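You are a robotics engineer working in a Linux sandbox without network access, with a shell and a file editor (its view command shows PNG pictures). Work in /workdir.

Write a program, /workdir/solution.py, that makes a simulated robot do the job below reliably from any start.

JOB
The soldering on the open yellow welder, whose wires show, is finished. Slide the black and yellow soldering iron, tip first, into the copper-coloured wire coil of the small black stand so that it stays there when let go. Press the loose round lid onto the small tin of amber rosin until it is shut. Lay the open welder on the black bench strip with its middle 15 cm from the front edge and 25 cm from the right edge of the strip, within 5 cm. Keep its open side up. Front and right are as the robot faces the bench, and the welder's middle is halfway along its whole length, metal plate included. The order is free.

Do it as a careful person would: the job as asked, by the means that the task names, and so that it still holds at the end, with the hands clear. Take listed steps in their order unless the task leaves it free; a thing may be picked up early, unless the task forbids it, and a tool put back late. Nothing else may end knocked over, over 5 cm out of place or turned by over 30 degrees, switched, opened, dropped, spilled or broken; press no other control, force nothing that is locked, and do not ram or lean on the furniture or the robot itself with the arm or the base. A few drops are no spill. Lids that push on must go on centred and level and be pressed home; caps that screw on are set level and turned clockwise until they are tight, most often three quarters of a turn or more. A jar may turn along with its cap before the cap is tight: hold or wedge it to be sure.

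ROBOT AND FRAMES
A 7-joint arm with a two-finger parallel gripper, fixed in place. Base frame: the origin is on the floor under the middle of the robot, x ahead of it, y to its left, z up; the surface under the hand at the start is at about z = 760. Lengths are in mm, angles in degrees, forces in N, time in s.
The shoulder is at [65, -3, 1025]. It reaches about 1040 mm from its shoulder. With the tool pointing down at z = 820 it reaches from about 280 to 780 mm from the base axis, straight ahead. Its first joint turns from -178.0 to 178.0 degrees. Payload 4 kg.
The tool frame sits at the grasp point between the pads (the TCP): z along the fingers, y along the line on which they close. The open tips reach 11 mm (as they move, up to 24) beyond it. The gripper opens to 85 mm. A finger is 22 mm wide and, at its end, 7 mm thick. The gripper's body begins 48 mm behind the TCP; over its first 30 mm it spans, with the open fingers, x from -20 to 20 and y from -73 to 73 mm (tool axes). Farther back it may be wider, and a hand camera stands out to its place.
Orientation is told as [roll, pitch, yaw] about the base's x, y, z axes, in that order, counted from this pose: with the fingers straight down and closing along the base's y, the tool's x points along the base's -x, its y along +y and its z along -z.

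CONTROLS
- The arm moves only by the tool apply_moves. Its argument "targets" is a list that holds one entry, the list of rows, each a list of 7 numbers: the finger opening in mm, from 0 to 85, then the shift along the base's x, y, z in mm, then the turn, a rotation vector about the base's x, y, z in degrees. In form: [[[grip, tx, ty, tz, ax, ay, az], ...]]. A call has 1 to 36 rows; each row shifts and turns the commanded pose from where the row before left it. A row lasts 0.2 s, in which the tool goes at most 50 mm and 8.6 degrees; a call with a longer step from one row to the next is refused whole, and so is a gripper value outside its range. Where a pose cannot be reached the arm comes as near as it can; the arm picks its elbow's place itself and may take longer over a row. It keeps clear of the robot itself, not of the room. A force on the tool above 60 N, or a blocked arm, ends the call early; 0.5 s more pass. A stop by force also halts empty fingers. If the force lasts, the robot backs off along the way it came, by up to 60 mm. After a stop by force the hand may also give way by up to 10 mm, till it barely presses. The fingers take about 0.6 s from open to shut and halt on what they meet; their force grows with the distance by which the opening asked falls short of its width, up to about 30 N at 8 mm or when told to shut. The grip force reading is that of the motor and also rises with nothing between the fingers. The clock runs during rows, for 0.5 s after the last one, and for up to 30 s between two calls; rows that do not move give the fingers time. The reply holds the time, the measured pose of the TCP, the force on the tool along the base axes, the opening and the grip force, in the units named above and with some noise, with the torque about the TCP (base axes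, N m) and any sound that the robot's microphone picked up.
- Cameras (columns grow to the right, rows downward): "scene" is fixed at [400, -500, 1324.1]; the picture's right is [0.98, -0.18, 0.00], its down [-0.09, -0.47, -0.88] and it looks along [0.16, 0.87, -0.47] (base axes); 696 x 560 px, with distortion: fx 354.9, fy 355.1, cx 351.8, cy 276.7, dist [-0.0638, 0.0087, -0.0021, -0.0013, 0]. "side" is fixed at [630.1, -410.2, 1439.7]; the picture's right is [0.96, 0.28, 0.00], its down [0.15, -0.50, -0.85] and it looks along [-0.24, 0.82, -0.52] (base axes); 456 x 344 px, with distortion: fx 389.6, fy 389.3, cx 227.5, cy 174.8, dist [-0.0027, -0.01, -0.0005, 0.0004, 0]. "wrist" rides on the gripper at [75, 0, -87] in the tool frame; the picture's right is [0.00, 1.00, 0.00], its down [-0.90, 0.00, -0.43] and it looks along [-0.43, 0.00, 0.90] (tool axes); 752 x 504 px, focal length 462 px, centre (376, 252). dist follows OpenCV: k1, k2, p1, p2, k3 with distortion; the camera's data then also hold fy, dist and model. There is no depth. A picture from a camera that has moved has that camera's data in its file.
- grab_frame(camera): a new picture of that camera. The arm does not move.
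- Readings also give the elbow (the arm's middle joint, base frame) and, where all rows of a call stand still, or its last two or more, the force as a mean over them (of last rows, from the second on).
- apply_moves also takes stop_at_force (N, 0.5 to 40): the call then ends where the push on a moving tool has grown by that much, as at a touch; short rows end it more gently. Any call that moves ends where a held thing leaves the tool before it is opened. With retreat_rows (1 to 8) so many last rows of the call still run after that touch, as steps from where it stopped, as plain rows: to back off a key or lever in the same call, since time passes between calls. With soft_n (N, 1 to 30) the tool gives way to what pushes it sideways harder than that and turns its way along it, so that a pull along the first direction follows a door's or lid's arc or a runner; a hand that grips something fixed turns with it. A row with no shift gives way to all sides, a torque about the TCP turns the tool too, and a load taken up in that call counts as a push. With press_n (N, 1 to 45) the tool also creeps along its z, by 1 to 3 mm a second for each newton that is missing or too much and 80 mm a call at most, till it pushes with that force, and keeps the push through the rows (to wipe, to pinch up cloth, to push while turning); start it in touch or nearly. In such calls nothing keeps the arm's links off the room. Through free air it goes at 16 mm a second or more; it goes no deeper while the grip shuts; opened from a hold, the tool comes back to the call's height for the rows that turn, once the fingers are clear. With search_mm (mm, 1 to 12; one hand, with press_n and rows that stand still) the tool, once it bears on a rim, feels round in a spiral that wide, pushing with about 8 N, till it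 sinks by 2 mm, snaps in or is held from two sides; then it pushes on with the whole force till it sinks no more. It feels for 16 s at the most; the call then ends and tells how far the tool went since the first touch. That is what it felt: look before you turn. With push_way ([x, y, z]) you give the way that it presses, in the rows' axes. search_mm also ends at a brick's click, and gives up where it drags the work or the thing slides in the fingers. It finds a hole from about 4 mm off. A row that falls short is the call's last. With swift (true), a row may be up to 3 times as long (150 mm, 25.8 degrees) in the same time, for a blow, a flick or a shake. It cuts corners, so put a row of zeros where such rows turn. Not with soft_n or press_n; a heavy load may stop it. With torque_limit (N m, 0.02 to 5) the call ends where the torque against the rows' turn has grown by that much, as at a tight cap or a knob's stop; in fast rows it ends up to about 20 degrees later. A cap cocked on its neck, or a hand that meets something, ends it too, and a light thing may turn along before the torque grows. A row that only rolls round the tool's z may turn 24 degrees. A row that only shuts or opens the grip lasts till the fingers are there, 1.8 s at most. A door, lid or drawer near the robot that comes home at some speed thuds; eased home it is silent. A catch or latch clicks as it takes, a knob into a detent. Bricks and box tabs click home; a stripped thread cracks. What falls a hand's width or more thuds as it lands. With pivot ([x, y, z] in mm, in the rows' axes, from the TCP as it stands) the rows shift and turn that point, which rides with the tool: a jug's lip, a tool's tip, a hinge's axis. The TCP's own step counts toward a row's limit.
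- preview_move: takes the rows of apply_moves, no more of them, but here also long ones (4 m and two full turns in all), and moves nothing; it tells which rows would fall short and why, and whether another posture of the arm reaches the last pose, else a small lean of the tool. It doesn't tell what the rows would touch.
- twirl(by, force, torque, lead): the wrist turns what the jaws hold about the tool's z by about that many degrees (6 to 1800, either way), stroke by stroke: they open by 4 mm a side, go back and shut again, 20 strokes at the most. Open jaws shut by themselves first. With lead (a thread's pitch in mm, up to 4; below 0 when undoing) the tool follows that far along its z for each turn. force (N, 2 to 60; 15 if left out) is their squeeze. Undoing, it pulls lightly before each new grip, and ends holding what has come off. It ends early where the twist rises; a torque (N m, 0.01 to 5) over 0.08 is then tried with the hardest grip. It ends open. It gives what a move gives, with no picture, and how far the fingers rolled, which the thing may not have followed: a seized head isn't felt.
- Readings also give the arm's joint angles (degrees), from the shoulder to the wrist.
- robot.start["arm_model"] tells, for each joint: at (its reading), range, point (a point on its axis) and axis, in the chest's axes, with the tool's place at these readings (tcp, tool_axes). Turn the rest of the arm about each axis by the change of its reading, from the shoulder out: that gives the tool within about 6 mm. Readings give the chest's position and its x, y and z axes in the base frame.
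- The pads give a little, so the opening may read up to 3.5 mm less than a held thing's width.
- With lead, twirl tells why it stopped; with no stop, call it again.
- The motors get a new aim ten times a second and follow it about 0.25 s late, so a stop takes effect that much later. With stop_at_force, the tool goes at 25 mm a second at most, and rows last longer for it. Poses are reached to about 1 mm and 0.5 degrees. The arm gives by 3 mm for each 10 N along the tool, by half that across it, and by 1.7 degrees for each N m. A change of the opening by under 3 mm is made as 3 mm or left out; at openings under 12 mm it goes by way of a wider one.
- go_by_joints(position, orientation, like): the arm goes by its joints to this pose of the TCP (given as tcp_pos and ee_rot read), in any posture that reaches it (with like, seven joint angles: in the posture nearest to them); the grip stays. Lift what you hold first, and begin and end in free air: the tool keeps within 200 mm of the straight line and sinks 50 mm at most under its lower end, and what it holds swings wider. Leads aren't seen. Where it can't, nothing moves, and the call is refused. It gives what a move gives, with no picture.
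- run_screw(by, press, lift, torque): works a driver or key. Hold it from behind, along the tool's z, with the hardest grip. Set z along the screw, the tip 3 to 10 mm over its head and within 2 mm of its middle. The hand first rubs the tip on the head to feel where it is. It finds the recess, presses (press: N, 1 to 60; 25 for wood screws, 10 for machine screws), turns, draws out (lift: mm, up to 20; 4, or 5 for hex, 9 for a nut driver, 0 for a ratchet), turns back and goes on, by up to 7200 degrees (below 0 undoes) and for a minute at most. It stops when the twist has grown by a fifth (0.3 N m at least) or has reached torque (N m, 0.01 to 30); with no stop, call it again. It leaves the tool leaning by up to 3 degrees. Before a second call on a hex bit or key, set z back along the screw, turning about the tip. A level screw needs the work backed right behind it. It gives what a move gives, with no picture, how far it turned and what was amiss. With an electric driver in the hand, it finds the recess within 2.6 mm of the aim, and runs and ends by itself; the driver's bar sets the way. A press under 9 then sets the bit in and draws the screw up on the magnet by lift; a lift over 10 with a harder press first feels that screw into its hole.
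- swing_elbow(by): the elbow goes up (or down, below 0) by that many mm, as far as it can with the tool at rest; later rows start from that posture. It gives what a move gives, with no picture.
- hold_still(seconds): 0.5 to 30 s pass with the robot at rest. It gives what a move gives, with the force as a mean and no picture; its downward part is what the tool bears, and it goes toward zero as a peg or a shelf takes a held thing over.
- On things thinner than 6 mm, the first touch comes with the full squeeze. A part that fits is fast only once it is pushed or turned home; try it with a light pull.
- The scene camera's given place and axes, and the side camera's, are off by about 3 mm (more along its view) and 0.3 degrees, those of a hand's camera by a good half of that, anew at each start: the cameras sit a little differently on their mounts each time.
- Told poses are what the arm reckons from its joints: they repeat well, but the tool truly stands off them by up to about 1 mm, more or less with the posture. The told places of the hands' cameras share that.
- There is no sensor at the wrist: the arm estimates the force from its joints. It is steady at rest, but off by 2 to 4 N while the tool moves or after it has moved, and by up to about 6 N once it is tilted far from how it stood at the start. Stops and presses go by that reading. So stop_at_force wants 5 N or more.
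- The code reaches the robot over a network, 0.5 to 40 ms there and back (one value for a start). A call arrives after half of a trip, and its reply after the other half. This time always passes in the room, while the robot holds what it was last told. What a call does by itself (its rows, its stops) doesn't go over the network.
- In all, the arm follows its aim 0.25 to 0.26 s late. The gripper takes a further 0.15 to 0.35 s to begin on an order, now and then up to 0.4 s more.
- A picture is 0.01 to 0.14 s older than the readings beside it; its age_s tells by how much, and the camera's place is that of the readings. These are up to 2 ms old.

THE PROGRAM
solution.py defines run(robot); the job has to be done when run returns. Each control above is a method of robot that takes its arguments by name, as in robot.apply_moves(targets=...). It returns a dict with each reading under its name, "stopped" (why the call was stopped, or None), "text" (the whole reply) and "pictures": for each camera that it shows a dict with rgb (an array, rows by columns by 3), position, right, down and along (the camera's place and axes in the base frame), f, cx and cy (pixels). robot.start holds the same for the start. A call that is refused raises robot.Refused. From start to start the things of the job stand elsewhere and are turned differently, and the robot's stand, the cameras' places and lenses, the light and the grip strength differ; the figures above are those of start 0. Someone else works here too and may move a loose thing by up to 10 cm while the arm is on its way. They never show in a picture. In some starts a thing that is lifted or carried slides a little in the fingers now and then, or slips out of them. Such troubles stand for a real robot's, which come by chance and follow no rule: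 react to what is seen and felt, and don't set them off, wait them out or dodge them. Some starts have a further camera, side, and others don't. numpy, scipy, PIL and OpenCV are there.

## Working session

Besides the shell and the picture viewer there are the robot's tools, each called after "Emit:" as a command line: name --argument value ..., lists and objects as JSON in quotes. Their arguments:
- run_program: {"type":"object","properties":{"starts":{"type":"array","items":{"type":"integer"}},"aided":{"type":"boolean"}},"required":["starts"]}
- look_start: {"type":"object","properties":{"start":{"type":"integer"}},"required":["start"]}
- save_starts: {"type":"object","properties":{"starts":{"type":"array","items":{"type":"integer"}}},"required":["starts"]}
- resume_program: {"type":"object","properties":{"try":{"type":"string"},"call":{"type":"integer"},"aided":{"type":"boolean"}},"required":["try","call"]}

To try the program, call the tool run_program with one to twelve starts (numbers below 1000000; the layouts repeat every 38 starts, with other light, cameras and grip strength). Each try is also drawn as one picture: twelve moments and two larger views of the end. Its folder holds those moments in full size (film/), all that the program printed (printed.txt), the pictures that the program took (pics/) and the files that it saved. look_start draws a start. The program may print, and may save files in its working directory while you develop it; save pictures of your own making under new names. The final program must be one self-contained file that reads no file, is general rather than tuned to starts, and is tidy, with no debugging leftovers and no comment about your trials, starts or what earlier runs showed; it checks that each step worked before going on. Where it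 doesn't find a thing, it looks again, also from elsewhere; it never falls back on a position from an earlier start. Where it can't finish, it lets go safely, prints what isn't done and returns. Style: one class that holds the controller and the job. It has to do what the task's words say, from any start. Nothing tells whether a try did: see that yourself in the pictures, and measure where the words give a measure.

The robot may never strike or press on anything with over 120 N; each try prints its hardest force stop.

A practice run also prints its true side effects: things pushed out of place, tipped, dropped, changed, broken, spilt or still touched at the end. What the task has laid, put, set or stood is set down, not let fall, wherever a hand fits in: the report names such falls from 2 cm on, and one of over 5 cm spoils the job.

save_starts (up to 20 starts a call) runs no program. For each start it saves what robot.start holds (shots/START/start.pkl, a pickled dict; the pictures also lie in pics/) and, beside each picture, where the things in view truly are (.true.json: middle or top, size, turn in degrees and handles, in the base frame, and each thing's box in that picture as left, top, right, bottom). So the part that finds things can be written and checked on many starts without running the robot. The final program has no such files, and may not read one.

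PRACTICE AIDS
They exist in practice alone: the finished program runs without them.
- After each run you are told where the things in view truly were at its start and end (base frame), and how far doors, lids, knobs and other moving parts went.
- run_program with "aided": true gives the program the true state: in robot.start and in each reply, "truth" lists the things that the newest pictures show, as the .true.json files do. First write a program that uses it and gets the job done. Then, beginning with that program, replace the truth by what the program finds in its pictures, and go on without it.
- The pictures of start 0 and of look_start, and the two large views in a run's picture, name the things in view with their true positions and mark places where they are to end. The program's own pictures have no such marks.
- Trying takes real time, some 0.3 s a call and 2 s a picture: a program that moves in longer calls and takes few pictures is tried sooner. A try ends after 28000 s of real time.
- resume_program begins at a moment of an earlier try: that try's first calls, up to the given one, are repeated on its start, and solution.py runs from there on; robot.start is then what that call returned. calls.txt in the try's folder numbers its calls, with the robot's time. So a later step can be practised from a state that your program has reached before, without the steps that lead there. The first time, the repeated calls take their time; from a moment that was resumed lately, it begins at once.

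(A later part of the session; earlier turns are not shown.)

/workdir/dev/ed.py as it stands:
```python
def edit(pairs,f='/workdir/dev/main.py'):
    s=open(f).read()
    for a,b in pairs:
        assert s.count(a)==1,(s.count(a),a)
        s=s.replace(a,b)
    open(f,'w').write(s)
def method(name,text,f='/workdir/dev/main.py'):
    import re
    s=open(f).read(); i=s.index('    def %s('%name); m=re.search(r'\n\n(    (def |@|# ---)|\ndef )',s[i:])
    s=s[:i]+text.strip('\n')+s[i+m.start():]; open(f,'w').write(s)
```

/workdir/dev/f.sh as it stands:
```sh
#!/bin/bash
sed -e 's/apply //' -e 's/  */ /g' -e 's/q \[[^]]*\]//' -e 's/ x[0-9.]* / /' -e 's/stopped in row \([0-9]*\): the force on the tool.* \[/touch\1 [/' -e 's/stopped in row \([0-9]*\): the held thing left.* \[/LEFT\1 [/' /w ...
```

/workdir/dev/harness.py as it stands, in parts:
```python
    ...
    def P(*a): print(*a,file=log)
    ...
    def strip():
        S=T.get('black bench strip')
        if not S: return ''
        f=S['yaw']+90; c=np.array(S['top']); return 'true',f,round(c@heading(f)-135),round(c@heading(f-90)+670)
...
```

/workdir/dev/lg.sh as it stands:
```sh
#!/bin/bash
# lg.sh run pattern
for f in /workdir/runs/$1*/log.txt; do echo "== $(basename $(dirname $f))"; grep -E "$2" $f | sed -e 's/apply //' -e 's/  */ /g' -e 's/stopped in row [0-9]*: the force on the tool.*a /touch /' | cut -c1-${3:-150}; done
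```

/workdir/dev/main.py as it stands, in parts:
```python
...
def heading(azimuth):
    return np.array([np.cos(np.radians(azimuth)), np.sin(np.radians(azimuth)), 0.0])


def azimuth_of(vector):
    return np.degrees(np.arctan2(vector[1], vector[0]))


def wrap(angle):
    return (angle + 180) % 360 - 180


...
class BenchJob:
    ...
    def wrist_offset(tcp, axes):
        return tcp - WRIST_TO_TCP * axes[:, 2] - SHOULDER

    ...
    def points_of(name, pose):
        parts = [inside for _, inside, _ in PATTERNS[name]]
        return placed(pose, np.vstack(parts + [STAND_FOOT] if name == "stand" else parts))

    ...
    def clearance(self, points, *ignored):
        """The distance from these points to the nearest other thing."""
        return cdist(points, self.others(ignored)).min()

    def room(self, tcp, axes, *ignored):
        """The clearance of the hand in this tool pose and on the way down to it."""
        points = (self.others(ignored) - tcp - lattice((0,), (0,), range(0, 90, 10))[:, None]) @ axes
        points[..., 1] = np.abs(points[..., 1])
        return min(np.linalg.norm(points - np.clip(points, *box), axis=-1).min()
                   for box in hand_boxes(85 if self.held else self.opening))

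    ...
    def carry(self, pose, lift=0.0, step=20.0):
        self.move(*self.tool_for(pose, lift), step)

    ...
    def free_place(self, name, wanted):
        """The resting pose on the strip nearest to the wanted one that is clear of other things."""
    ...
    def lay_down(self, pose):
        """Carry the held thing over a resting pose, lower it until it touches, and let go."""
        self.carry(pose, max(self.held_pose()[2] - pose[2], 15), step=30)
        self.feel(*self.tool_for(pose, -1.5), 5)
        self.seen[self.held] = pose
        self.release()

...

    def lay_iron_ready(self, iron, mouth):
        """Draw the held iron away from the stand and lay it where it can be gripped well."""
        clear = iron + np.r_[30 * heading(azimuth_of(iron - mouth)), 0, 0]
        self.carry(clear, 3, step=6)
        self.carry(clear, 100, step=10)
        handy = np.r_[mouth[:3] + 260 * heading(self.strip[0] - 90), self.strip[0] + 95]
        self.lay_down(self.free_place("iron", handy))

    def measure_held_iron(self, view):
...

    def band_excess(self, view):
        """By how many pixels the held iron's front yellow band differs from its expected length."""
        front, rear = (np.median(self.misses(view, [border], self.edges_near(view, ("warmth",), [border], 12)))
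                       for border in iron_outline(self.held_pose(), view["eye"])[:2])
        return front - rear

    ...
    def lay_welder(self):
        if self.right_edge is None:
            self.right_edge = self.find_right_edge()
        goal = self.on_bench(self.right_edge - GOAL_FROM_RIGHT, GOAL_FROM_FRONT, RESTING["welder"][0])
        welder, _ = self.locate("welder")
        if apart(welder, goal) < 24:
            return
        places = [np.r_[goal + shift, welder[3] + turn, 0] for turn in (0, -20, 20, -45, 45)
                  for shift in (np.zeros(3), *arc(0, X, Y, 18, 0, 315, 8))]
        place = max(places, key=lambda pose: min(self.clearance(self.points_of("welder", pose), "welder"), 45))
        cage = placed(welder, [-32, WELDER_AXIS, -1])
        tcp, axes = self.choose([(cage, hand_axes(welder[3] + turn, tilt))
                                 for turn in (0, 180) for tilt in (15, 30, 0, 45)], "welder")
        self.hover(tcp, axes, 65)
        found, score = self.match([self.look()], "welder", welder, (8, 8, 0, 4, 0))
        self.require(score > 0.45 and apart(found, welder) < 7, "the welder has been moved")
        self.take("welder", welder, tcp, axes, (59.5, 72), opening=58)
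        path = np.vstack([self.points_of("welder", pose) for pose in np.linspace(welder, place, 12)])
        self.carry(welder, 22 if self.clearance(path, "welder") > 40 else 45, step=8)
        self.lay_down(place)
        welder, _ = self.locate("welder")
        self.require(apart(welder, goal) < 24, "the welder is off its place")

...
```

Emit:
run_program --starts '[83,84,86,47,39,41,81,82]' --aided true

```text
start 83: the program ran to its end; ended at 175 s after 124 calls; force stops 0; side effects: none; picture: runs/037_start83/film.png
truly, at the start (base frame, mm): soldering iron middle [426.0, 254.0, 773.0], turned 54.0 degrees; iron stand coil top [283.0, 495.0, 795.0], turned -136.0 degrees; rosin tin middle [206.0, 307.0, 770.0], turned 162.0 degrees; open welder middle [611.0, 294.0, 786.0], turned -34.0 degrees; black bench strip top [152.0, 491.0, 760.0], turned -45.0 degrees; iron cord middle [678.0, 502.0, 1037.0]; short screw middle [449.0, 442.0, 762.0], turned -25.0 degrees; stripped cord end middle [655.0, 206.0, 763.0], turned 162.0 degrees; solder wire middle [625.0, 396.0, 761.0], turned -45.0 degrees; housing screw middle [578.0, 441.0, 762.0], turned 85.0 degrees; housing screw middle [567.0, 457.0, 762.0], turned 42.0 degrees; short screw middle [550.0, 467.0, 762.0], turned -49.0 degrees; short screw middle [614.0, 447.0, 762.0], turned -28.0 degrees; cord tail middle [710.0, 197.0, 766.0]; long-nose pliers middle [481.0, 529.0, 766.0], turned 10.0 degrees; strain relief middle [765.0, 192.0, 768.0], turned -6.0 degrees
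truly, at the end (base frame, mm): soldering iron middle [230.0, 444.0, 840.0], turned -46.0 degrees; iron stand coil top [283.0, 495.0, 795.0], turned -136.0 degrees; rosin tin middle [208.0, 312.0, 770.0], turned 163.0 degrees; open welder middle [469.0, 181.0, 786.0], turned -34.0 degrees; black bench strip top [152.0, 491.0, 760.0], turned -45.0 degrees; rosin tin lid middle [208.0, 312.0, 779.0], turned -65.0 degrees; stripped cord end middle [655.0, 206.0, 763.0], turned 162.0 degrees; cord tail middle [710.0, 197.0, 766.0]; solder wire middle [625.0, 395.0, 761.0], turned -45.0 degrees; strain relief middle [765.0, 192.0, 768.0], turned -6.0 degrees; iron stand middle [262.0, 474.0, 804.0], turned -45.0 degrees; long-nose pliers middle [481.0, 529.0, 766.0], turned 10.0 degrees; long bolt middle [799.0, 223.0, 763.0], turned 64.0 degrees; iron cord middle [544.0, 558.0, 1058.0]
truly, parts that move: pliers handle turns from 0 (shut) to 28 (open) degrees: 0 at the start, 0 to 0 on the way, 0 at the end
Done: the tin is shut, the iron is in its stand and the welder is in its place.
t 174.6 calls 124 pics 32 cpu 10

start 84: the program ran to its end; ended at 589 s after 356 calls; force stops 0; side effects: none; picture: runs/037_start84/film.png
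truly, at the start (base frame, mm): soldering iron middle [532.0, 290.0, 773.0], turned 54.0 degrees; iron stand coil top [389.0, 530.0, 795.0], turned -136.0 degrees; rosin tin middle [186.0, 680.0, 770.0], turned -143.0 degrees; open welder middle [717.0, 330.0, 786.0], turned -34.0 degrees; black bench strip top [258.0, 527.0, 760.0], turned -45.0 degrees; iron stand middle [367.0, 509.0, 804.0], turned -45.0 degrees; short screw middle [555.0, 478.0, 762.0], turned -25.0 degrees
truly, at the end (base frame, mm): soldering iron middle [335.0, 478.0, 840.0], turned -49.0 degrees; iron stand coil top [388.0, 530.0, 795.0], turned -136.0 degrees; rosin tin middle [186.0, 685.0, 770.0], turned -145.0 degrees; open welder middle [573.0, 218.0, 786.0], turned -34.0 degrees; black bench strip top [258.0, 527.0, 760.0], turned -45.0 degrees; cord tail middle [816.0, 233.0, 766.0]; strain relief middle [871.0, 227.0, 768.0], turned -6.0 degrees; iron stand middle [367.0, 509.0, 804.0], turned -45.0 degrees; long-nose pliers middle [587.0, 564.0, 766.0], turned 10.0 degrees
truly, parts that move: pliers handle turns from 0 (shut) to 28 (open) degrees: 0 at the start, 0 to 0 on the way, 0 at the end; driver bit turns from 0 (shut) to 360 (open) degrees: -0 at the start, -0 to -0 on the way, -0 at the end
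Setback: the iron slipped out of the fingers.
Setback: the iron slipped out of the fingers.
Setback: the iron had to be laid down for a better grip.
Setback: the iron slipped out of the fingers.
Setback: the iron slipped out of the fingers.
Setback: the iron had to be laid down for a better grip.
Setback: the iron slipped out of the fingers.
Setback: the iron slipped out of the fingers.
Setback: the iron slipped out of the fingers.
Setback: the iron had to be laid down for a better grip.
Setback: the iron slipped out of the fingers.
Setback: the iron slipped out of the fingers.
Setback: the iron had to be laid down for a better grip.
Done: the tin is shut, the iron is in its stand and the welder is in its place.
t 589.1 calls 356 pics 75 cpu 21

start 86: the program ran to its end; ended at 177 s after 123 calls; force stops 0; side effects: none; picture: runs/037_start86/film.png
truly, at the start (base frame, mm): soldering iron middle [461.0, 361.0, 773.0], turned 54.0 degrees; iron stand coil top [318.0, 601.0, 795.0], turned -136.0 degrees; rosin tin middle [203.0, 616.0, 770.0], turned 128.0 degrees; open welder middle [646.0, 401.0, 786.0], turned -34.0 degrees; black bench strip top [187.0, 598.0, 760.0], turned -45.0 degrees
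truly, at the end (base frame, mm): soldering iron middle [265.0, 549.0, 840.0], turned -51.0 degrees; iron stand coil top [318.0, 601.0, 795.0], turned -136.0 degrees; rosin tin middle [201.0, 621.0, 770.0], turned 129.0 degrees; open welder middle [503.0, 289.0, 786.0], turned -35.0 degrees; black bench strip top [187.0, 598.0, 760.0], turned -45.0 degrees; cord tail middle [745.0, 303.0, 766.0]; solder wire middle [660.0, 502.0, 761.0], turned -45.0 degrees; strain relief middle [800.0, 298.0, 768.0], turned -6.0 degrees; iron stand middle [297.0, 580.0, 804.0], turned -45.0 degrees; long-nose pliers middle [516.0, 635.0, 766.0], turned 10.0 degrees; long bolt middle [834.0, 330.0, 763.0], turned 64.0 degrees; iron cord middle [576.0, 663.0, 1055.0]
truly, parts that move: pliers handle turns from 0 (shut) to 28 (open) degrees: 0 at the start, 0 to 0 on the way, 0 at the end
Done: the tin is shut, the iron is in its stand and the welder is in its place.
t 176.6 calls 123 pics 32 cpu 10

start 47: the program ran to its end; ended at 202 s after 139 calls; force stops 0; side effects: none; picture: runs/037_start47/film.png
truly, at the start (base frame, mm): soldering iron middle [497.0, 255.0, 773.0], turned 54.0 degrees; iron stand coil top [354.0, 495.0, 795.0], turned -136.0 degrees; rosin tin middle [271.0, 368.0, 770.0], turned 20.0 degrees; open welder middle [681.0, 294.0, 786.0], turned -34.0 degrees; black bench strip top [223.0, 492.0, 760.0], turned -45.0 degrees; rosin tin lid middle [92.0, 545.0, 764.0], turned -45.0 degrees; iron stand middle [332.0, 474.0, 804.0], turned -45.0 degrees; heater plate middle [358.0, 629.0, 771.0], turned -47.0 degrees
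truly, at the end (base frame, mm): soldering iron middle [300.0, 443.0, 840.0], turned -51.0 degrees; iron stand coil top [353.0, 495.0, 795.0], turned -136.0 degrees; rosin tin middle [275.0, 372.0, 770.0], turned 21.0 degrees; open welder middle [534.0, 187.0, 786.0], turned -34.0 degrees; black bench strip top [223.0, 492.0, 760.0], turned -45.0 degrees; stripped cord end middle [726.0, 206.0, 763.0], turned 162.0 degrees; rosin tin lid middle [275.0, 372.0, 779.0], turned -71.0 degrees; cord tail middle [781.0, 197.0, 766.0]; solder wire middle [696.0, 396.0, 761.0], turned -45.0 degrees; iron stand middle [332.0, 474.0, 804.0], turned -45.0 degrees; strain relief middle [835.0, 192.0, 768.0], turned -6.0 degrees; long-nose pliers middle [552.0, 529.0, 766.0], turned 10.0 degrees; iron cord middle [611.0, 558.0, 1054.0]; long bolt middle [869.0, 223.0, 763.0], turned 64.0 degrees; pliers handle middle [523.0, 551.0, 766.0], turned to -0.0 degrees (shut 0.0, open 28.0); long bolt middle [821.0, 368.0, 763.0], turned -154.0 degrees
truly, parts that move: pliers handle turns from 0 (shut) to 28 (open) degrees: 0 at the start, 0 to 0 on the way, -0 at the end
Setback: the iron slipped out of the fingers.
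Done: the tin is shut, the iron is in its stand and the welder is in its place.
t 202.0 calls 139 pics 36 cpu 11

start 39: the program ran to its end; ended at 190 s after 137 calls; force stops 0; side effects: none; picture: runs/037_start39/film.png
truly, at the start (base frame, mm): soldering iron middle [497.0, 325.0, 773.0], turned 54.0 degrees; iron stand coil top [354.0, 565.0, 795.0], turned -136.0 degrees; rosin tin middle [235.0, 470.0, 770.0], turned 150.0 degrees; open welder middle [681.0, 365.0, 786.0], turned -34.0 degrees; black bench strip top [223.0, 562.0, 760.0], turned -45.0 degrees; rosin tin lid middle [92.0, 615.0, 764.0], turned -45.0 degrees; iron stand middle [332.0, 545.0, 804.0], turned -45.0 degrees
truly, at the end (base frame, mm): soldering iron middle [300.0, 514.0, 840.0], turned -47.0 degrees; iron stand coil top [353.0, 566.0, 795.0], turned -136.0 degrees; rosin tin middle [237.0, 476.0, 770.0], turned 148.0 degrees; open welder middle [534.0, 254.0, 786.0], turned -33.0 degrees; black bench strip top [223.0, 562.0, 760.0], turned -45.0 degrees; stripped cord end middle [726.0, 277.0, 763.0], turned 162.0 degrees; cord tail middle [781.0, 268.0, 766.0]; rosin tin lid middle [237.0, 476.0, 779.0], turned -63.0 degrees; strain relief middle [835.0, 263.0, 768.0], turned -6.0 degrees; iron stand middle [332.0, 545.0, 804.0], turned -45.0 degrees; long-nose pliers middle [552.0, 600.0, 766.0], turned 10.0 degrees; long bolt middle [869.0, 294.0, 763.0], turned 64.0 degrees; iron cord middle [615.0, 628.0, 1058.0]
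truly, parts that move: pliers handle turns from 0 (shut) to 28 (open) degrees: 0 at the start, 0 to 0 on the way, -0 at the end
Setback: the welder slipped out of the fingers.
Done: the tin is shut, the iron is in its stand and the welder is in its place.
t 189.9 calls 137 pics 34 cpu 11

start 41: the program ran to its end; ended at 184 s after 123 calls; force stops 0; side effects: none; picture: runs/037_start41/film.png
truly, at the start (base frame, mm): soldering iron middle [481.0, -122.0, 773.0], turned 9.0 degrees; iron stand coil top [550.0, 149.0, 795.0], turned 179.0 degrees; rosin tin middle [451.0, 484.0, 770.0], turned 32.0 degrees; open welder middle [640.0, -224.0, 786.0], turned -79.0 degrees; black bench strip top [455.0, 240.0, 760.0], turned -90.0 degrees; rosin tin lid middle [400.0, 370.0, 764.0], turned -90.0 degrees; iron stand middle [520.0, 150.0, 804.0], turned -90.0 degrees; heater plate middle [648.0, 241.0, 771.0], turned -92.0 degrees
truly, at the end (base frame, mm): soldering iron middle [476.0, 151.0, 840.0], turned -96.0 degrees; iron stand coil top [550.0, 150.0, 795.0], turned 179.0 degrees; rosin tin middle [455.0, 487.0, 770.0], turned 33.0 degrees; open welder middle [463.0, -201.0, 786.0], turned -79.0 degrees; black bench strip top [455.0, 240.0, 760.0], turned -90.0 degrees; stripped cord end middle [609.0, -318.0, 763.0], turned 117.0 degrees; cord tail middle [641.0, -363.0, 766.0]; strain relief middle [676.0, -405.0, 768.0], turned -51.0 degrees; iron stand middle [520.0, 150.0, 804.0], turned -90.0 degrees; long-nose pliers middle [714.0, 33.0, 766.0], turned -35.0 degrees; long bolt middle [722.0, -407.0, 763.0], turned 19.0 degrees; iron cord middle [777.0, 11.0, 1054.0]; long bolt middle [791.0, -271.0, 763.0], turned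 161.0 degrees
truly, parts that move: pliers handle turns from 0 (shut) to 28 (open) degrees: 0 at the start, 0 to 0 on the way, 0 at the end
Done: the tin is shut, the iron is in its stand and the welder is in its place.
t 183.7 calls 123 pics 32 cpu 10

start 81: the program ran to its end; ended at 175 s after 123 calls; force stops 0; side effects: none; picture: runs/037_start81/film.png
truly, at the start (base frame, mm): soldering iron middle [462.0, 290.0, 773.0], turned 54.0 degrees; iron stand coil top [318.0, 530.0, 795.0], turned -136.0 degrees; rosin tin middle [210.0, 637.0, 770.0], turned -119.0 degrees; open welder middle [646.0, 330.0, 786.0], turned -34.0 degrees; black bench strip top [187.0, 527.0, 760.0], turned -45.0 degrees; stripped cord end middle [690.0, 242.0, 763.0], turned 162.0 degrees; short screw middle [484.0, 478.0, 762.0], turned -25.0 degrees; cord tail middle [745.0, 233.0, 766.0]; solder wire middle [660.0, 431.0, 761.0], turned -45.0 degrees
truly, at the end (base frame, mm): soldering iron middle [265.0, 479.0, 840.0], turned -50.0 degrees; iron stand coil top [318.0, 530.0, 795.0], turned -136.0 degrees; rosin tin middle [211.0, 643.0, 770.0], turned -118.0 degrees; open welder middle [509.0, 217.0, 786.0], turned -34.0 degrees; black bench strip top [187.0, 527.0, 760.0], turned -45.0 degrees; stripped cord end middle [690.0, 242.0, 763.0], turned 162.0 degrees; cord tail middle [745.0, 233.0, 766.0]; strain relief middle [800.0, 227.0, 768.0], turned -6.0 degrees; iron stand middle [297.0, 510.0, 804.0], turned -45.0 degrees; long-nose pliers middle [516.0, 564.0, 766.0], turned 10.0 degrees; iron cord middle [578.0, 593.0, 1057.0]
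truly, parts that move: pliers handle turns from 0 (shut) to 28 (open) degrees: 0 at the start, 0 to 0 on the way, 0 at the end
Done: the tin is shut, the iron is in its stand and the welder is in its place.
t 174.7 calls 123 pics 32 cpu 10

start 82: the program ran to its end; ended at 209 s after 139 calls; force stops 0; side effects: none; picture: runs/037_start82/film.png
truly, at the start (base frame, mm): soldering iron middle [391.0, 290.0, 773.0], turned 54.0 degrees; iron stand coil top [247.0, 530.0, 795.0], turned -136.0 degrees; rosin tin middle [116.0, 643.0, 770.0], turned -90.0 degrees; open welder middle [575.0, 330.0, 786.0], turned -34.0 degrees; black bench strip top [116.0, 527.0, 760.0], turned -45.0 degrees; stripped cord end middle [620.0, 242.0, 763.0], turned 162.0 degrees; insulation offcut middle [632.0, 279.0, 761.0], turned -33.0 degrees; cord tail middle [675.0, 233.0, 766.0]; strain relief middle [729.0, 227.0, 768.0], turned -6.0 degrees; solder wire middle [590.0, 431.0, 761.0], turned -45.0 degrees; long bolt middle [763.0, 259.0, 763.0], turned 64.0 degrees; short screw middle [579.0, 482.0, 762.0], turned -28.0 degrees; iron cord middle [643.0, 538.0, 1037.0]; long bolt middle [783.0, 219.0, 763.0], turned -85.0 degrees
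truly, at the end (base frame, mm): soldering iron middle [194.0, 479.0, 840.0], turned -49.0 degrees; iron stand coil top [247.0, 530.0, 795.0], turned -136.0 degrees; rosin tin middle [116.0, 648.0, 770.0], turned -89.0 degrees; open welder middle [438.0, 218.0, 786.0], turned -35.0 degrees; black bench strip top [116.0, 527.0, 760.0], turned -45.0 degrees; cord tail middle [675.0, 233.0, 766.0]; strain relief middle [729.0, 227.0, 768.0], turned -6.0 degrees; iron stand middle [226.0, 509.0, 804.0], turned -45.0 degrees; long-nose pliers middle [446.0, 564.0, 766.0], turned 10.0 degrees; long bolt middle [763.0, 259.0, 763.0], turned 64.0 degrees; iron cord middle [505.0, 594.0, 1054.0]; long bolt middle [731.0, 385.0, 763.0], turned -104.0 degrees; long bolt middle [736.0, 371.0, 763.0], turned 74.0 degrees
truly, parts that move: pliers handle turns from 0 (shut) to 28 (open) degrees: 0 at the start, 0 to 0 on the way, 0 at the end
Setback: the iron slipped out of the fingers.
Done: the tin is shut, the iron is in its stand and the welder is in its place.
t 209.1 calls 139 pics 36 cpu 11
```

```bash
cd /workdir/dev; ./lg.sh 037_start84 'take/set_op|aim_iron/carry|lay_iron_ready|lay_down/carry|band' 135 | sed 's/stopped in row//; s/x[0-9.]* //'; ./lg.sh 037 'band' | tr '\n' ' ' | sed 's/band_excess//g'; ./lg.sh 037_start39 'welder' 140
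```

```text
== 037_start84
31 44.0 take_lid/take/set_opening [128. 580.3 777.9] F [-0.3 -1.5 3.1] w 64.8 q [ 72 55 -22 74 22 55 -15]
76 106.1 take_iron/take/set_opening [565.2 266.7 782.6] F [0.8 1. 1.8] w 20.4 q [ 6 89 -29 18 -14 111 127]
77 107.6 aim_iron/carry/move [564.9 266.5 812.8] F [ 1. 2.5 -1.1] w 20.4 q [ 5 86 -29 21 -14 112 126]
79 110.3 aim_iron/carry/move [540.6 282.7 959. ] F [ 0.9 0.3 -0.9] w 0.0 q [ 11 48 -23 56 -2 87 116] !!  9: the held
92 134.2 take_iron/take/set_opening [558.9 280.2 786.5] F [ 1.3 -0.6 -0.1] w 20.4 q [ 11 65 -19 55 -4 78 128]
93 136.3 lay_iron_ready/carry/move [578.8 259.3 788.2] F [ 0.2 2.5 -1.4] w 20.4 q [ 10 67 -18 50 -3 82 130]
94 137.9 lay_iron_ready/carry/move [579.3 258.7 847.3] F [ 0.6 -0.3 -0.8] w 0.0 q [ 10 62 -19 49 -4 87 128] !!  7: t
109 164.1 take_iron/take/set_opening [591. 267. 786.5] F [0.5 0.8 1.6] w 20.4 q [ 8 70 -29 45 6 84 125]
110 165.8 lay_iron_ready/carry/move [613.3 246.7 789.5] F [ 1.4 0.1 -1.7] w 20.4 q [ 7 72 -28 39 6 89 127]
111 168.6 lay_iron_ready/carry/move [612.6 246.5 886.3] F [ 1.6 -0.2 -2.1] w 20.4 q [ 8 67 -29 32 5 100 124]
112 169.8 lay_down/carry/move [561.5 277.4 886.3] F [ 0.2 0. -1.5] w 20.4 q [ 5 57 -30 56 1 82 114]
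130 202.7 take_iron/take/set_opening [560.8 282.7 782.4] F [1.4 0.4 2.2] w 20.8 q [ 3 85 -30 31 -14 101 125]
131 204.3 aim_iron/carry/move [561.1 283.1 812.7] F [ 1.1 0.5 -1.4] w 20.8 q [ 2 82 -31 32 -14 102 124]
133 206.9 aim_iron/carry/move [539.4 302.5 958.4] F [-0.5 1.5 -1.2] w 20.8 q [ 12 48 -24 57 -2 85 110]
134 209.1 aim_iron/carry/move [400.2 357.2 961.3] F [-0.4 0.1 0.6] w 0.0 q [ 28 20 -13 103 -14 42 50] !!  9: the hel
147 229.1 take_iron/take/set_opening [479. 386.4 786.4] F [ 3. -0.1 1.8] w 19.9 q [ 19 75 -52 47 29 89 124]
148 230.8 lay_iron_ready/carry/move [498. 364.9 787.4] F [ 0.6 0.2 -0.5] w 19.9 q [ 16 75 -53 47 32 90 125]
149 231.9 lay_iron_ready/carry/move [498.6 364.9 821.9] F [ 2. 0.6 -1.6] w 0.0 q [ 17 72 -54 46 30 93 125] !!  4: th
164 258.5 take_iron/take/set_opening [498.8 364.4 786.6] F [3.7 0.4 2.4] w 19.9 q [ 17 77 -56 44 34 93 127]
165 260.5 lay_iron_ready/carry/move [518.5 342.3 787.9] F [ 0.9 -0.4 -1.4] w 19.9 q [ 15 77 -55 42 34 94 129]
166 263.2 lay_iron_ready/carry/move [519. 342.4 885.9] F [ 2.2 -0.4 -2. ] w 19.9 q [ 17 70 -56 36 31 104 129]
167 265.1 lay_down/carry/move [562.1 277. 884.7] F [ 1.3 0.8 -1.5] w 19.9 q [ -2 64 -56 56 23 84 102]
185 297.3 take_iron/take/set_opening [557.6 279.5 782.5] F [0.4 0.5 1.8] w 20.4 q [ 3 85 -30 31 -13 101 126]
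186 298.8 aim_iron/carry/move [558.4 280. 812.6] F [ 1.2 0.5 -1.9] w 20.4 q [ 2 82 -31 32 -14 102 124]
188 301.4 aim_iron/carry/move [534.6 299.1 957.8] F [ 0. -0.5 -3.2] w 20.4 q [ 12 47 -23 58 -2 85 111]
189 303.6 aim_iron/carry/move [408.3 353.5 959.6] F [-0.3 0.2 -0.2] w 0.0 q [ 25 22 -15 101 -14 44 56] !!  9: the he
202 323.6 take_iron/take/set_opening [479.1 371.3 786.4] F [1.5 1.1 1.9] w 19.9 q [ 15 74 -53 52 30 86 120]
203 325.5 lay_iron_ready/carry/move [498. 347.9 787.5] F [ 1.2 0.9 -1.4] w 19.9 q [ 13 74 -53 50 30 88 123]
204 326.6 lay_iron_ready/carry/move [497.4 347.8 822. ] F [ 2. -0.5 -0.1] w 0.0 q [ 13 71 -53 50 29 91 122] !!  4: t
219 353.2 take_iron/take/set_opening [497. 348.3 786.6] F [0.6 0.6 0.3] w 19.9 q [ 22 68 -25 50 6 85 137]
220 354.9 lay_iron_ready/carry/move [515.6 325.1 787.9] F [ 0. 0.8 -0.9] w 19.9 q [ 19 68 -25 48 7 87 140]
221 356.7 lay_iron_ready/carry/move [516. 324.7 857.2] F [ 1.2 -0.7 -0.3] w 0.0 q [ 19 64 -26 46 6 94 138] !!  8: th
235 383.4 take_iron/take/set_opening [523.7 320.9 786.4] F [2.3 0.1 1.6] w 20.8 q [ 19 68 -21 48 3 86 138]
236 385.3 lay_iron_ready/carry/move [542.9 298.3 787.1] F [ 1.5 0.4 -2. ] w 20.8 q [ 17 70 -21 44 3 89 141]
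237 388.1 lay_iron_ready/carry/move [543.3 298.4 886.3] F [ 2.4 0.8 -2.8] w 20.8 q [ 17 64 -22 39 2 100 139]
238 389.8 lay_down/carry/move [562.3 277.5 886.8] F [ 1. 1. -1.1] w 20.8 q [ 9 56 -21 55 -7 84 119]
256 423.1 take_iron/take/set_opening [559.8 281.3 782.8] F [1.7 1.2 1.7] w 20.8 q [ 3 85 -31 30 -14 102 125]
257 424.7 aim_iron/carry/move [560.2 281.7 813.2] F [ 1.8 1.4 -1.7] w 20.8 q [ 3 82 -31 31 -14 103 123]
259 426.2 aim_iron/carry/move [548.9 291. 885.8] F [2.3 0.3 0.2] w 0.0 q [ 5 62 -28 50 -9 89 118] !!  5: the held th
273 451.8 take_iron/take/set_opening [556.4 278.8 786.5] F [1.2 0.3 1.4] w 20.4 q [ 11 65 -21 55 -2 78 128]
274 453.7 lay_iron_ready/carry/move [576.7 256.5 788.1] F [ 1. -0.2 -0.5] w 20.4 q [ 9 67 -20 51 -1 82 130]
275 456.6 lay_iron_ready/carry/move [577.3 256.3 886.1] F [0.1 0. 0.1] w 0.0 q [ 9 61 -22 45 -2 93 128] !!  11: the 
289 482.1 take_iron/take/set_opening [579.8 246.7 786.3] F [ 1.5 -0.5 -0.8] w 20.8 q [ 6 69 -29 49 7 84 129]
290 484.0 lay_iron_ready/carry/move [599.6 224.1 788.1] F [ 2. 0.7 -0.8] w 20.8 q [ 5 71 -28 43 8 88 132]
291 486.8 lay_iron_ready/carry/move [600.2 223.9 886.3] F [ 1.9 -0.8 -1.6] w 20.8 q [ 6 65 -30 36 6 100 130]
292 488.1 lay_down/carry/move [561.6 278. 885.9] F [ 1.1 0. -2.1] w 20.8 q [ 6 58 -30 55 1 83 114]
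310 520.8 take_iron/take/set_opening [560.8 281.9 782.5] F [1.4 1.2 1.6] w 20.8 q [ 3 85 -30 30 -14 101 125]
311 522.3 aim_iron/carry/move [560.9 282.4 812.3] F [ 1.9 0.7 -1.3] w 20.8 q [ 3 82 -31 32 -14 102 124]
313 524.9 aim_iron/carry/move [538.4 301.2 958. ] F [ 1.4 0.4 -1.7] w 20.8 q [ 13 48 -22 57 -3 85 111]
314 528.5 aim_iron/carry/move [314.1 390.9 961.6] F [-0.8 -0.3 -1.7] w 20.8 q [ 80 15 24 111 -1 35 -14]
316 530.4 aim_iron/carry/move [247.1 461.1 962.1] F [-1.2 1. -0.1] w 20.4 q [ 92 19 23 105 3 39 -30]
 band_excess -1.04
 band_excess -0.77
347 574.1 lay_welder/take/set_opening [704.8 370.9 784.9] F [-1. -2.2 0.8] w 61.9 q [ 44 75 40 28 -26 75 -62]
349 577.6 lay_down/carry/move [560.9 259.8 805.6] F [-0.2 -1. -3. ] w 61.9 q [ 59 51 42 89 -26 45 -47]
== 037_start39   0.10   0.42 == 037_start41   -0.67   -0.52 == 037_start47   -0.66   -0.40 == 037_start81   -0.88   -0.59 == 037_start82   -0.57   -0.25 == 037_start83   0.04   0.16 == 037_start84   -1.04   -0.77 == 037_start86   -1.16   -1.33 == 037_start39
 match welder [679.9 365.2 786. 326.4 0. ] 0.57 err [-1.1 0.2 0. 0.4 0. ]
102 133.9 x0.8 go_by lay_welder/find_right_edge/look_from [459.3 337.3 988.7] F [-2.5 1.8 3.8] w 85.1 q [ 90 37 33 97 44 57 -115]
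103 134.6 x1.6 lay_welder/find_right_edge/look_from [459.3 337.2 988.7] F [-2.5 1.8 3.8] w 85.1 q [ 90 37 33 97 44 57 -115]
 pic 28 lay_welder/find_right_edge/look_from
 match welder [680.8 365.2 786. 326.2 0. ] 0.92 err [-0.2 0.2 0. 0.2 0. ]
109 146.0 x0.9 lay_welder/hover/move [670.3 406.2 884.7] F [-2.2 0.3 2.3] w 85.1 q [ 46 69 39 22 -22 87 -66]
110 147.1 x1.2 lay_welder/hover/move [669.6 407.2 850.2] F [ 0.8 0.7 -0.3] w 85.1 q [ 47 70 38 27 -22 82 -65]
 pic 30 _run_module_as_main/_run_code/lay_welder
 match welder [679.6 365.4 786. 325.9 0. ] 0.89 err [-1.4 0.4 0. -0.1 0. ]
113 153.0 x1.5 lay_welder/take/set_opening [670. 406.5 786.4] F [ 0.6 -0.3 3.1] w 62.1 q [ 48 74 37 31 -22 75 -66]
114 154.3 x12.6 lay_welder/carry/move [670.3 406.9 807.5] F [ 0.4 0.9 -2.9] w 62.1 q [ 48 72 37 30 -22 77 -66]
 match welder [602.8 294.1 786. 326.8 0. ] 0.95 err [-0.2 0.1 0. -0.2 0. ]
123 167.8 x6.3 lay_welder/hover/move [591.5 334.9 884.8] F [-1.3 0.1 1.8] w 85.1 q [ 56 51 37 66 -16 64 -59]
124 168.9 x8.2 lay_welder/hover/move [591.7 335.8 850.1] F [-0.6 -0.4 2.2] w 85.1 q [ 56 53 36 68 -17 59 -59]
 pic 32 _run_module_as_main/_run_code/lay_welder
 match welder [601.7 294.1 786. 326.5 0. ] 0.91 err [-1.3 0.1 0. -0.5 0. ]
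127 173.8 x6.6 lay_welder/take/set_opening [590.8 335.6 786. ] F [ 0. -0.8 1.5] w 64.0 q [ 56 58 34 72 -19 52 -59]
128 175.6 x12.1 lay_welder/carry/move [591.2 335.3 807.9] F [ 0. 0.6 -1.9] w 62.1 q [ 56 56 35 71 -18 54 -59]
 match welder [533.5 253.7 786. 327.4 0. ] 0.94 err [-0.5 -0.3 0. 0.4 0. ]
```

```bash
cd /workdir/dev; cat > p42.py <<'E'
from ed import *
method('lay_iron_ready','''    def lay_iron_ready(self, iron, mouth):
        """Draw the held iron away from the stand and lay it where it can be gripped well."""
        clear = iron + np.r_[30 * heading(azimuth_of(iron - mouth)), 0, 0]
        handy = self.free_place("iron", np.r_[mouth[:3] + 250 * heading(self.strip[0] - 90), self.strip[0] + 72])
        self.carry(clear, 3, step=6)
        self.carry(clear, 25 if self.way_is_free(iron, handy) else 100, step=10)
        self.lay_down(handy)
''')
edit([('''        path = np.vstack([self.points_of("welder", pose) for pose in np.linspace(welder, place, 12)])
        self.carry(welder, 22 if self.clearance(path, "welder") > 40 else 45, step=8)
''','''        self.carry(welder, 22 if self.way_is_free(welder, place) else 45, step=8)
'''),
('''    def room(self, tcp''','''    def way_is_free(self, start, end):
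        """Whether the held thing can go straight from one pose to another without being raised."""
        end = np.r_[end[:3], start[3] + wrap(end[3] - start[3]), end[4]]
        path = np.vstack([self.points_of(self.held, pose) for pose in np.linspace(start, end, 12)])
        return self.clearance(path, self.held) > 40

    def room(self, tcp''')])
E
PYTHONPATH=. python p42.py
cat > tw_relay.py <<'E'

def _tweak(job,P):
    job.shut_tin=lambda:None
    job.lay_welder=lambda:None
    ti=job.take_iron; n=[0,0]
    def take_iron(*a,**k):
        r=ti(*a,**k); n[0]+=1; P('!! take',r,np.linalg.norm(job.wrist_offset(job.tcp,job.axes))); return r and n[0]>1
    job.take_iron=take_iron
    be=job.band_excess
    def band(v):
        n[1]+=1; return be(v)+3*(n[1]==2)
    job.band_excess=band
E
cat main.py harness.py tw_relay.py > ../solution.py
```

```text
(no output)
```

Emit:
run_program --starts '[84,41,82,88,80,83]' --aided true

```text
start 84: the program ran to its end; ended at 148 s after 98 calls; force stops 0; side effects: none; picture: runs/038_start84/film.png
truly, at the start (base frame, mm): soldering iron middle [532.0, 290.0, 773.0], turned 54.0 degrees; iron stand coil top [389.0, 530.0, 795.0], turned -136.0 degrees; rosin tin middle [186.0, 680.0, 770.0], turned -143.0 degrees; open welder middle [717.0, 330.0, 786.0], turned -34.0 degrees; black bench strip top [258.0, 527.0, 760.0], turned -45.0 degrees; iron stand middle [367.0, 509.0, 804.0], turned -45.0 degrees; short screw middle [555.0, 478.0, 762.0], turned -25.0 degrees
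truly, at the end (base frame, mm): soldering iron middle [336.0, 479.0, 840.0], turned -51.0 degrees; iron stand coil top [389.0, 530.0, 795.0], turned -136.0 degrees; rosin tin middle [186.0, 680.0, 770.0], turned -143.0 degrees; open welder middle [717.0, 330.0, 786.0], turned -34.0 degrees; black bench strip top [258.0, 527.0, 760.0], turned -45.0 degrees; iron stand middle [368.0, 509.0, 804.0], turned -45.0 degrees; rosin tin lid middle [127.0, 580.0, 764.0], turned -45.0 degrees; heater plate middle [393.0, 664.0, 771.0], turned -47.0 degrees; iron cord middle [647.0, 592.0, 1054.0]; short screw middle [555.0, 478.0, 762.0], turned -25.0 degrees; long-nose pliers middle [587.0, 564.0, 766.0], turned 10.0 degrees; pliers handle middle [558.0, 587.0, 766.0], turned to 0.0 degrees (shut 0.0, open 28.0); heater plate middle [454.0, 700.0, 771.0], turned -45.0 degrees
truly, parts that move: pliers handle turns from 0 (shut) to 28 (open) degrees: 0 at the start, 0 to 0 on the way, 0 at the end; driver bit turns from 0 (shut) to 360 (open) degrees: -0 at the start, -0 to -0 on the way, -0 at the end
Setback: a pose was out of reach.
Setback: the iron had to be laid down for a better grip.
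Done: the tin is shut, the iron is in its stand and the welder is in its place.
t 147.7 calls 98 pics 25 cpu 11

start 41: the program ran to its end; ended at 156 s after 99 calls; force stops 0; side effects: none; picture: runs/038_start41/film.png
truly, at the start (base frame, mm): soldering iron middle [481.0, -122.0, 773.0], turned 9.0 degrees; iron stand coil top [550.0, 149.0, 795.0], turned 179.0 degrees; rosin tin middle [451.0, 484.0, 770.0], turned 32.0 degrees; open welder middle [640.0, -224.0, 786.0], turned -79.0 degrees; black bench strip top [455.0, 240.0, 760.0], turned -90.0 degrees; rosin tin lid middle [400.0, 370.0, 764.0], turned -90.0 degrees; iron stand middle [520.0, 150.0, 804.0], turned -90.0 degrees; heater plate middle [648.0, 241.0, 771.0], turned -92.0 degrees
truly, at the end (base frame, mm): soldering iron middle [476.0, 151.0, 840.0], turned -93.0 degrees; iron stand coil top [550.0, 150.0, 795.0], turned 179.0 degrees; rosin tin middle [451.0, 484.0, 770.0], turned 32.0 degrees; open welder middle [640.0, -224.0, 786.0], turned -79.0 degrees; black bench strip top [455.0, 240.0, 760.0], turned -90.0 degrees; iron stand middle [520.0, 150.0, 804.0], turned -90.0 degrees; rosin tin lid middle [400.0, 370.0, 764.0], turned -90.0 degrees; heater plate middle [648.0, 241.0, 771.0], turned -92.0 degrees; iron cord middle [779.0, 14.0, 1056.0]; short screw middle [630.0, -5.0, 762.0], turned -70.0 degrees; long-nose pliers middle [714.0, 33.0, 766.0], turned -35.0 degrees; pliers handle middle [710.0, 70.0, 766.0], turned to 0.0 degrees (shut 0.0, open 28.0); heater plate middle [716.0, 223.0, 771.0], turned -91.0 degrees
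truly, parts that move: pliers handle turns from 0 (shut) to 28 (open) degrees: 0 at the start, 0 to 0 on the way, 0 at the end
Setback: the iron had to be laid down for a better grip.
Setback: the iron slipped out of the fingers.
Done: the tin is shut, the iron is in its stand and the welder is in its place.
t 155.5 calls 99 pics 27 cpu 10

start 82: the program ran to its end; ended at 144 s after 95 calls; force stops 0; side effects: none; picture: runs/038_start82/film.png
truly, at the start (base frame, mm): soldering iron middle [391.0, 290.0, 773.0], turned 54.0 degrees; iron stand coil top [247.0, 530.0, 795.0], turned -136.0 degrees; rosin tin middle [116.0, 643.0, 770.0], turned -90.0 degrees; open welder middle [575.0, 330.0, 786.0], turned -34.0 degrees; black bench strip top [116.0, 527.0, 760.0], turned -45.0 degrees; stripped cord end middle [620.0, 242.0, 763.0], turned 162.0 degrees; insulation offcut middle [632.0, 279.0, 761.0], turned -33.0 degrees; cord tail middle [675.0, 233.0, 766.0]; strain relief middle [729.0, 227.0, 768.0], turned -6.0 degrees; solder wire middle [590.0, 431.0, 761.0], turned -45.0 degrees; long bolt middle [763.0, 259.0, 763.0], turned 64.0 degrees; short screw middle [579.0, 482.0, 762.0], turned -28.0 degrees; iron cord middle [643.0, 538.0, 1037.0]; long bolt middle [783.0, 219.0, 763.0], turned -85.0 degrees
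truly, at the end (base frame, mm): soldering iron middle [194.0, 479.0, 840.0], turned -50.0 degrees; iron stand coil top [247.0, 530.0, 795.0], turned -136.0 degrees; rosin tin middle [116.0, 643.0, 770.0], turned -90.0 degrees; open welder middle [575.0, 330.0, 786.0], turned -34.0 degrees; black bench strip top [116.0, 527.0, 760.0], turned -45.0 degrees; iron stand middle [226.0, 510.0, 804.0], turned -45.0 degrees; rosin tin lid middle [-14.0, 580.0, 764.0], turned -45.0 degrees; heater plate middle [252.0, 664.0, 771.0], turned -47.0 degrees; iron cord middle [504.0, 598.0, 1055.0]; short screw middle [413.0, 477.0, 762.0], turned -25.0 degrees; long-nose pliers middle [446.0, 564.0, 766.0], turned 10.0 degrees; pliers handle middle [417.0, 587.0, 766.0], turned to 0.0 degrees (shut 0.0, open 28.0); heater plate middle [313.0, 700.0, 771.0], turned -45.0 degrees
truly, parts that move: pliers handle turns from 0 (shut) to 28 (open) degrees: 0 at the start, 0 to 0 on the way, 0 at the end
Setback: the iron had to be laid down for a better grip.
Setback: the iron slipped out of the fingers.
Done: the tin is shut, the iron is in its stand and the welder is in its place.
t 144.3 calls 95 pics 26 cpu 10

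start 88: the program ran to its end; ended at 120 s after 78 calls; force stops 0; side effects: none; picture: runs/038_start88/film.png
truly, at the start (base frame, mm): soldering iron middle [462.0, 219.0, 773.0], turned 54.0 degrees; iron stand coil top [318.0, 459.0, 795.0], turned -136.0 degrees; rosin tin middle [340.0, 330.0, 770.0], turned -132.0 degrees; open welder middle [646.0, 259.0, 786.0], turned -34.0 degrees; black bench strip top [187.0, 456.0, 760.0], turned -45.0 degrees; stripped cord end middle [690.0, 171.0, 763.0], turned 162.0 degrees; short screw middle [484.0, 407.0, 762.0], turned -25.0 degrees; iron cord middle [714.0, 467.0, 1037.0]
truly, at the end (base frame, mm): soldering iron middle [265.0, 409.0, 840.0], turned -50.0 degrees; iron stand coil top [319.0, 460.0, 795.0], turned -136.0 degrees; rosin tin middle [340.0, 330.0, 770.0], turned -132.0 degrees; open welder middle [646.0, 259.0, 786.0], turned -34.0 degrees; black bench strip top [187.0, 456.0, 760.0], turned -45.0 degrees; iron stand middle [297.0, 439.0, 804.0], turned -45.0 degrees; rosin tin lid middle [56.0, 509.0, 764.0], turned -45.0 degrees; heater plate middle [322.0, 593.0, 771.0], turned -47.0 degrees; iron cord middle [576.0, 523.0, 1054.0]; short screw middle [484.0, 407.0, 762.0], turned -25.0 degrees; long-nose pliers middle [516.0, 493.0, 766.0], turned 10.0 degrees; pliers handle middle [488.0, 516.0, 766.0], turned to 0.0 degrees (shut 0.0, open 28.0); heater plate middle [384.0, 629.0, 771.0], turned -45.0 degrees
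truly, parts that move: pliers handle turns from 0 (shut) to 28 (open) degrees: 0 at the start, 0 to 0 on the way, 0 at the end
Setback: the iron had to be laid down for a better grip.
Done: the tin is shut, the iron is in its stand and the welder is in its place.
t 120.4 calls 78 pics 22 cpu 11

start 80: the program ran to its end; ended at 121 s after 78 calls; force stops 0; side effects: none; picture: runs/038_start80/film.png
truly, at the start (base frame, mm): soldering iron middle [531.0, -122.0, 773.0], turned 9.0 degrees; iron stand coil top [600.0, 149.0, 795.0], turned 179.0 degrees; rosin tin middle [584.0, 435.0, 770.0], turned 99.0 degrees; open welder middle [690.0, -224.0, 786.0], turned -79.0 degrees; black bench strip top [505.0, 240.0, 760.0], turned -90.0 degrees; short screw middle [680.0, -5.0, 762.0], turned -70.0 degrees; stripped cord end middle [659.0, -318.0, 763.0], turned 117.0 degrees; iron stand middle [570.0, 150.0, 804.0], turned -90.0 degrees; iron cord middle [885.0, -125.0, 1037.0]
truly, at the end (base frame, mm): soldering iron middle [527.0, 151.0, 840.0], turned -95.0 degrees; iron stand coil top [601.0, 150.0, 795.0], turned 179.0 degrees; rosin tin middle [584.0, 435.0, 770.0], turned 99.0 degrees; open welder middle [690.0, -224.0, 786.0], turned -79.0 degrees; black bench strip top [505.0, 240.0, 760.0], turned -90.0 degrees; iron stand middle [572.0, 150.0, 804.0], turned -90.0 degrees; rosin tin lid middle [450.0, 370.0, 764.0], turned -90.0 degrees; heater plate middle [698.0, 241.0, 771.0], turned -92.0 degrees; iron cord middle [828.0, 11.0, 1053.0]; short screw middle [680.0, -5.0, 762.0], turned -70.0 degrees; long-nose pliers middle [764.0, 33.0, 766.0], turned -35.0 degrees; pliers handle middle [760.0, 70.0, 766.0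], turned to 0.0 degrees (shut 0.0, open 28.0); heater plate middle [766.0, 223.0, 771.0], turned -91.0 degrees
truly, parts that move: pliers handle turns from 0 (shut) to 28 (open) degrees: 0 at the start, 0 to 0 on the way, 0 at the end
Setback: the iron had to be laid down for a better grip.
Done: the tin is shut, the iron is in its stand and the welder is in its place.
t 120.9 calls 78 pics 22 cpu 13

start 83: the program ran to its end; ended at 112 s after 76 calls; force stops 0; side effects: none; picture: runs/038_start83/film.png
truly, at the start (base frame, mm): soldering iron middle [426.0, 254.0, 773.0], turned 54.0 degrees; iron stand coil top [283.0, 495.0, 795.0], turned -136.0 degrees; rosin tin middle [206.0, 307.0, 770.0], turned 162.0 degrees; open welder middle [611.0, 294.0, 786.0], turned -34.0 degrees; black bench strip top [152.0, 491.0, 760.0], turned -45.0 degrees; iron cord middle [678.0, 502.0, 1037.0]; short screw middle [449.0, 442.0, 762.0], turned -25.0 degrees; stripped cord end middle [655.0, 206.0, 763.0], turned 162.0 degrees; solder wire middle [625.0, 396.0, 761.0], turned -45.0 degrees; housing screw middle [578.0, 441.0, 762.0], turned 85.0 degrees; housing screw middle [567.0, 457.0, 762.0], turned 42.0 degrees; short screw middle [550.0, 467.0, 762.0], turned -49.0 degrees; short screw middle [614.0, 447.0, 762.0], turned -28.0 degrees; cord tail middle [710.0, 197.0, 766.0]; long-nose pliers middle [481.0, 529.0, 766.0], turned 10.0 degrees; strain relief middle [765.0, 192.0, 768.0], turned -6.0 degrees
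truly, at the end (base frame, mm): soldering iron middle [230.0, 444.0, 840.0], turned -50.0 degrees; iron stand coil top [283.0, 495.0, 795.0], turned -136.0 degrees; rosin tin middle [206.0, 307.0, 770.0], turned 162.0 degrees; open welder middle [611.0, 294.0, 786.0], turned -34.0 degrees; black bench strip top [152.0, 491.0, 760.0], turned -45.0 degrees; iron stand middle [262.0, 474.0, 804.0], turned -45.0 degrees; rosin tin lid middle [21.0, 544.0, 764.0], turned -45.0 degrees; heater plate middle [287.0, 629.0, 771.0], turned -47.0 degrees; iron cord middle [543.0, 558.0, 1057.0]; short screw middle [449.0, 442.0, 762.0], turned -25.0 degrees; long-nose pliers middle [481.0, 529.0, 766.0], turned 10.0 degrees; pliers handle middle [452.0, 551.0, 766.0], turned to 0.0 degrees (shut 0.0, open 28.0); heater plate middle [348.0, 665.0, 771.0], turned -45.0 degrees
truly, parts that move: pliers handle turns from 0 (shut) to 28 (open) degrees: 0 at the start, 0 to 0 on the way, 0 at the end
Setback: the iron slipped out of the fingers.
Done: the tin is shut, the iron is in its stand and the welder is in its place.
t 111.8 calls 76 pics 22 cpu 9
```

```bash
cd /workdir/dev; ./lg.sh 038 '!! take|FAIL|lay_iron_ready/carry|enter_coil/carry|moved iron stand' 110 | sed 's/x[0-9.]* //; s/F \[[^]]*\]//; s/q \[.*//'; python - <<'E'
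import re
s=open('/workdir/runs/037_start39/log.txt').read().splitlines()
i=[k for k,l in enumerate(s) if 'lay_welder/carry' in l][0]
print('\n'.join(l[:190] for l in s[i:i+6]))
E
```

```text
== 038_start41
!! take True 628.4067011007904
28 51.0 lay_iron_ready/carry/move [ 485.9 -189. 786.8]  w 20.5 
29 52.3 lay_iron_ready/carry/move [ 486.1 -189.1 808.8]  w 20.5 
!! take True 613.3732367805276
!! take True 635.2980849912134
77 132.3 enter_coil/carry/move [351.5 153.2 940.7]  w 20.5 
82 137.9 enter_coil/carry/move [350.6 153.1 940.6]  w 20.5 
== 038_start80
!! take True 666.0671200061378
28 48.8 lay_iron_ready/carry/move [ 535.1 -187.6 784.3]  w 20.5 
29 50.1 lay_iron_ready/carry/move [ 534.9 -188.4 807.6]  w 20.5 
!! take True 634.5614627288031
56 96.7 enter_coil/carry/move [401.1 153. 939.9]  w 20.1 
61 103.2 enter_coil/carry/move [400.4 153.6 940.5]  w 20.1 
== 038_start82
!! take True 585.4829770482369
28 46.0 lay_iron_ready/carry/move [442.3 245.6 785.3]  w 20.3 
29 47.3 lay_iron_ready/carry/move [442.2 246.1 807.8]  w 20.3 
!! take True 558.7270544953521
!! take True 645.2863704645373
73 121.8 enter_coil/carry/move [106. 393.7 941.6]  w 20.0 
78 127.5 enter_coil/carry/move [105.3 394.7 942.6]  w 20.0 
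== 038_start83
!! take True 614.2952835688069
28 46.8 lay_iron_ready/carry/move [477.9 210.7 786.3]  w 20.5 
29 48.0 lay_iron_ready/carry/move [478. 211.9 807.3]  w 20.5 
!! take True 634.3201274844126
54 90.2 enter_coil/carry/move [142. 356.9 940.8]  w 20.1 
59 95.7 enter_coil/carry/move [141.2 357.4 941.6]  w 20.1 
== 038_start84
!! take True 724.1629184981584
28 44.2 lay_iron_ready/carry/move [578.3 248.7 784.6]  w 20.4 
!! FAIL a pose was out of reach
!! take False 646.9585025099344
48 77.8 lay_iron_ready/carry/move [586.9 241.9 788. ]  w 20.4 
49 79.2 lay_iron_ready/carry/move [587.1 242. 810.7]  w 20.4 
!! take True 696.0956725931175
76 124.0 enter_coil/carry/move [246.9 391.6 939.7]  w 20.4 
81 129.8 enter_coil/carry/move [246.6 392.1 940.6]  w 20.4 
== 038_start88
!! take True 644.7315375686927
28 47.3 lay_iron_ready/carry/move [513.7 175.5 785.7]  w 20.4 
29 50.0 lay_iron_ready/carry/move [513.2 175.1 883. ]  w 20.4 
!! take True 634.6555153343212
56 96.7 enter_coil/carry/move [177.3 322.4 940.4]  w 20.0 
61 102.9 enter_coil/carry/move [177. 323.1 941.6]  w 20.0 
114 154.3 x12.6 apply lay_welder/carry/move [670.3 406.9 807.5] F [ 0.4  0.9 -2.9] w 62.1 q [ 48  72  37  30 -22  77 -66]
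115 156.1 x7.5 apply lay_down/carry/move [585.4 341.9 814.6] F [-0.6  1.9  1.9] w 56.0 q [ 59  56  40  72 -22  55 -58] !! stopped in row 5: the held thing left the tool; the commande []
116 157.2 x8.5 apply let_go/rise/move [586.2 341.4 859.3] F [ 0.1 -0.1  1.3] w 59.2 q [ 59  53  40  69 -20  60 -58]
117 158.3 x6.7 apply look_at/look_from/set_opening [586.2 341.4 859.3] F [0.1 0.  1.3] w 85.1 q [ 59  53  40  69 -20  60 -58]
118 159.4 x6.7 apply look_at/look_from/move [586.4 342.2 930.4] F [-0.9  0.5  0.5] w 85.1 q [ 58  49  42  63 -18  69 -59]
119 164.3 x6.8 go_by locate/look_at/look_from [545.1 259.3 960.2] F [-1.4  0.4  2. ] w 85.1 q [ 30  23   7 100 -16  35  26]
```

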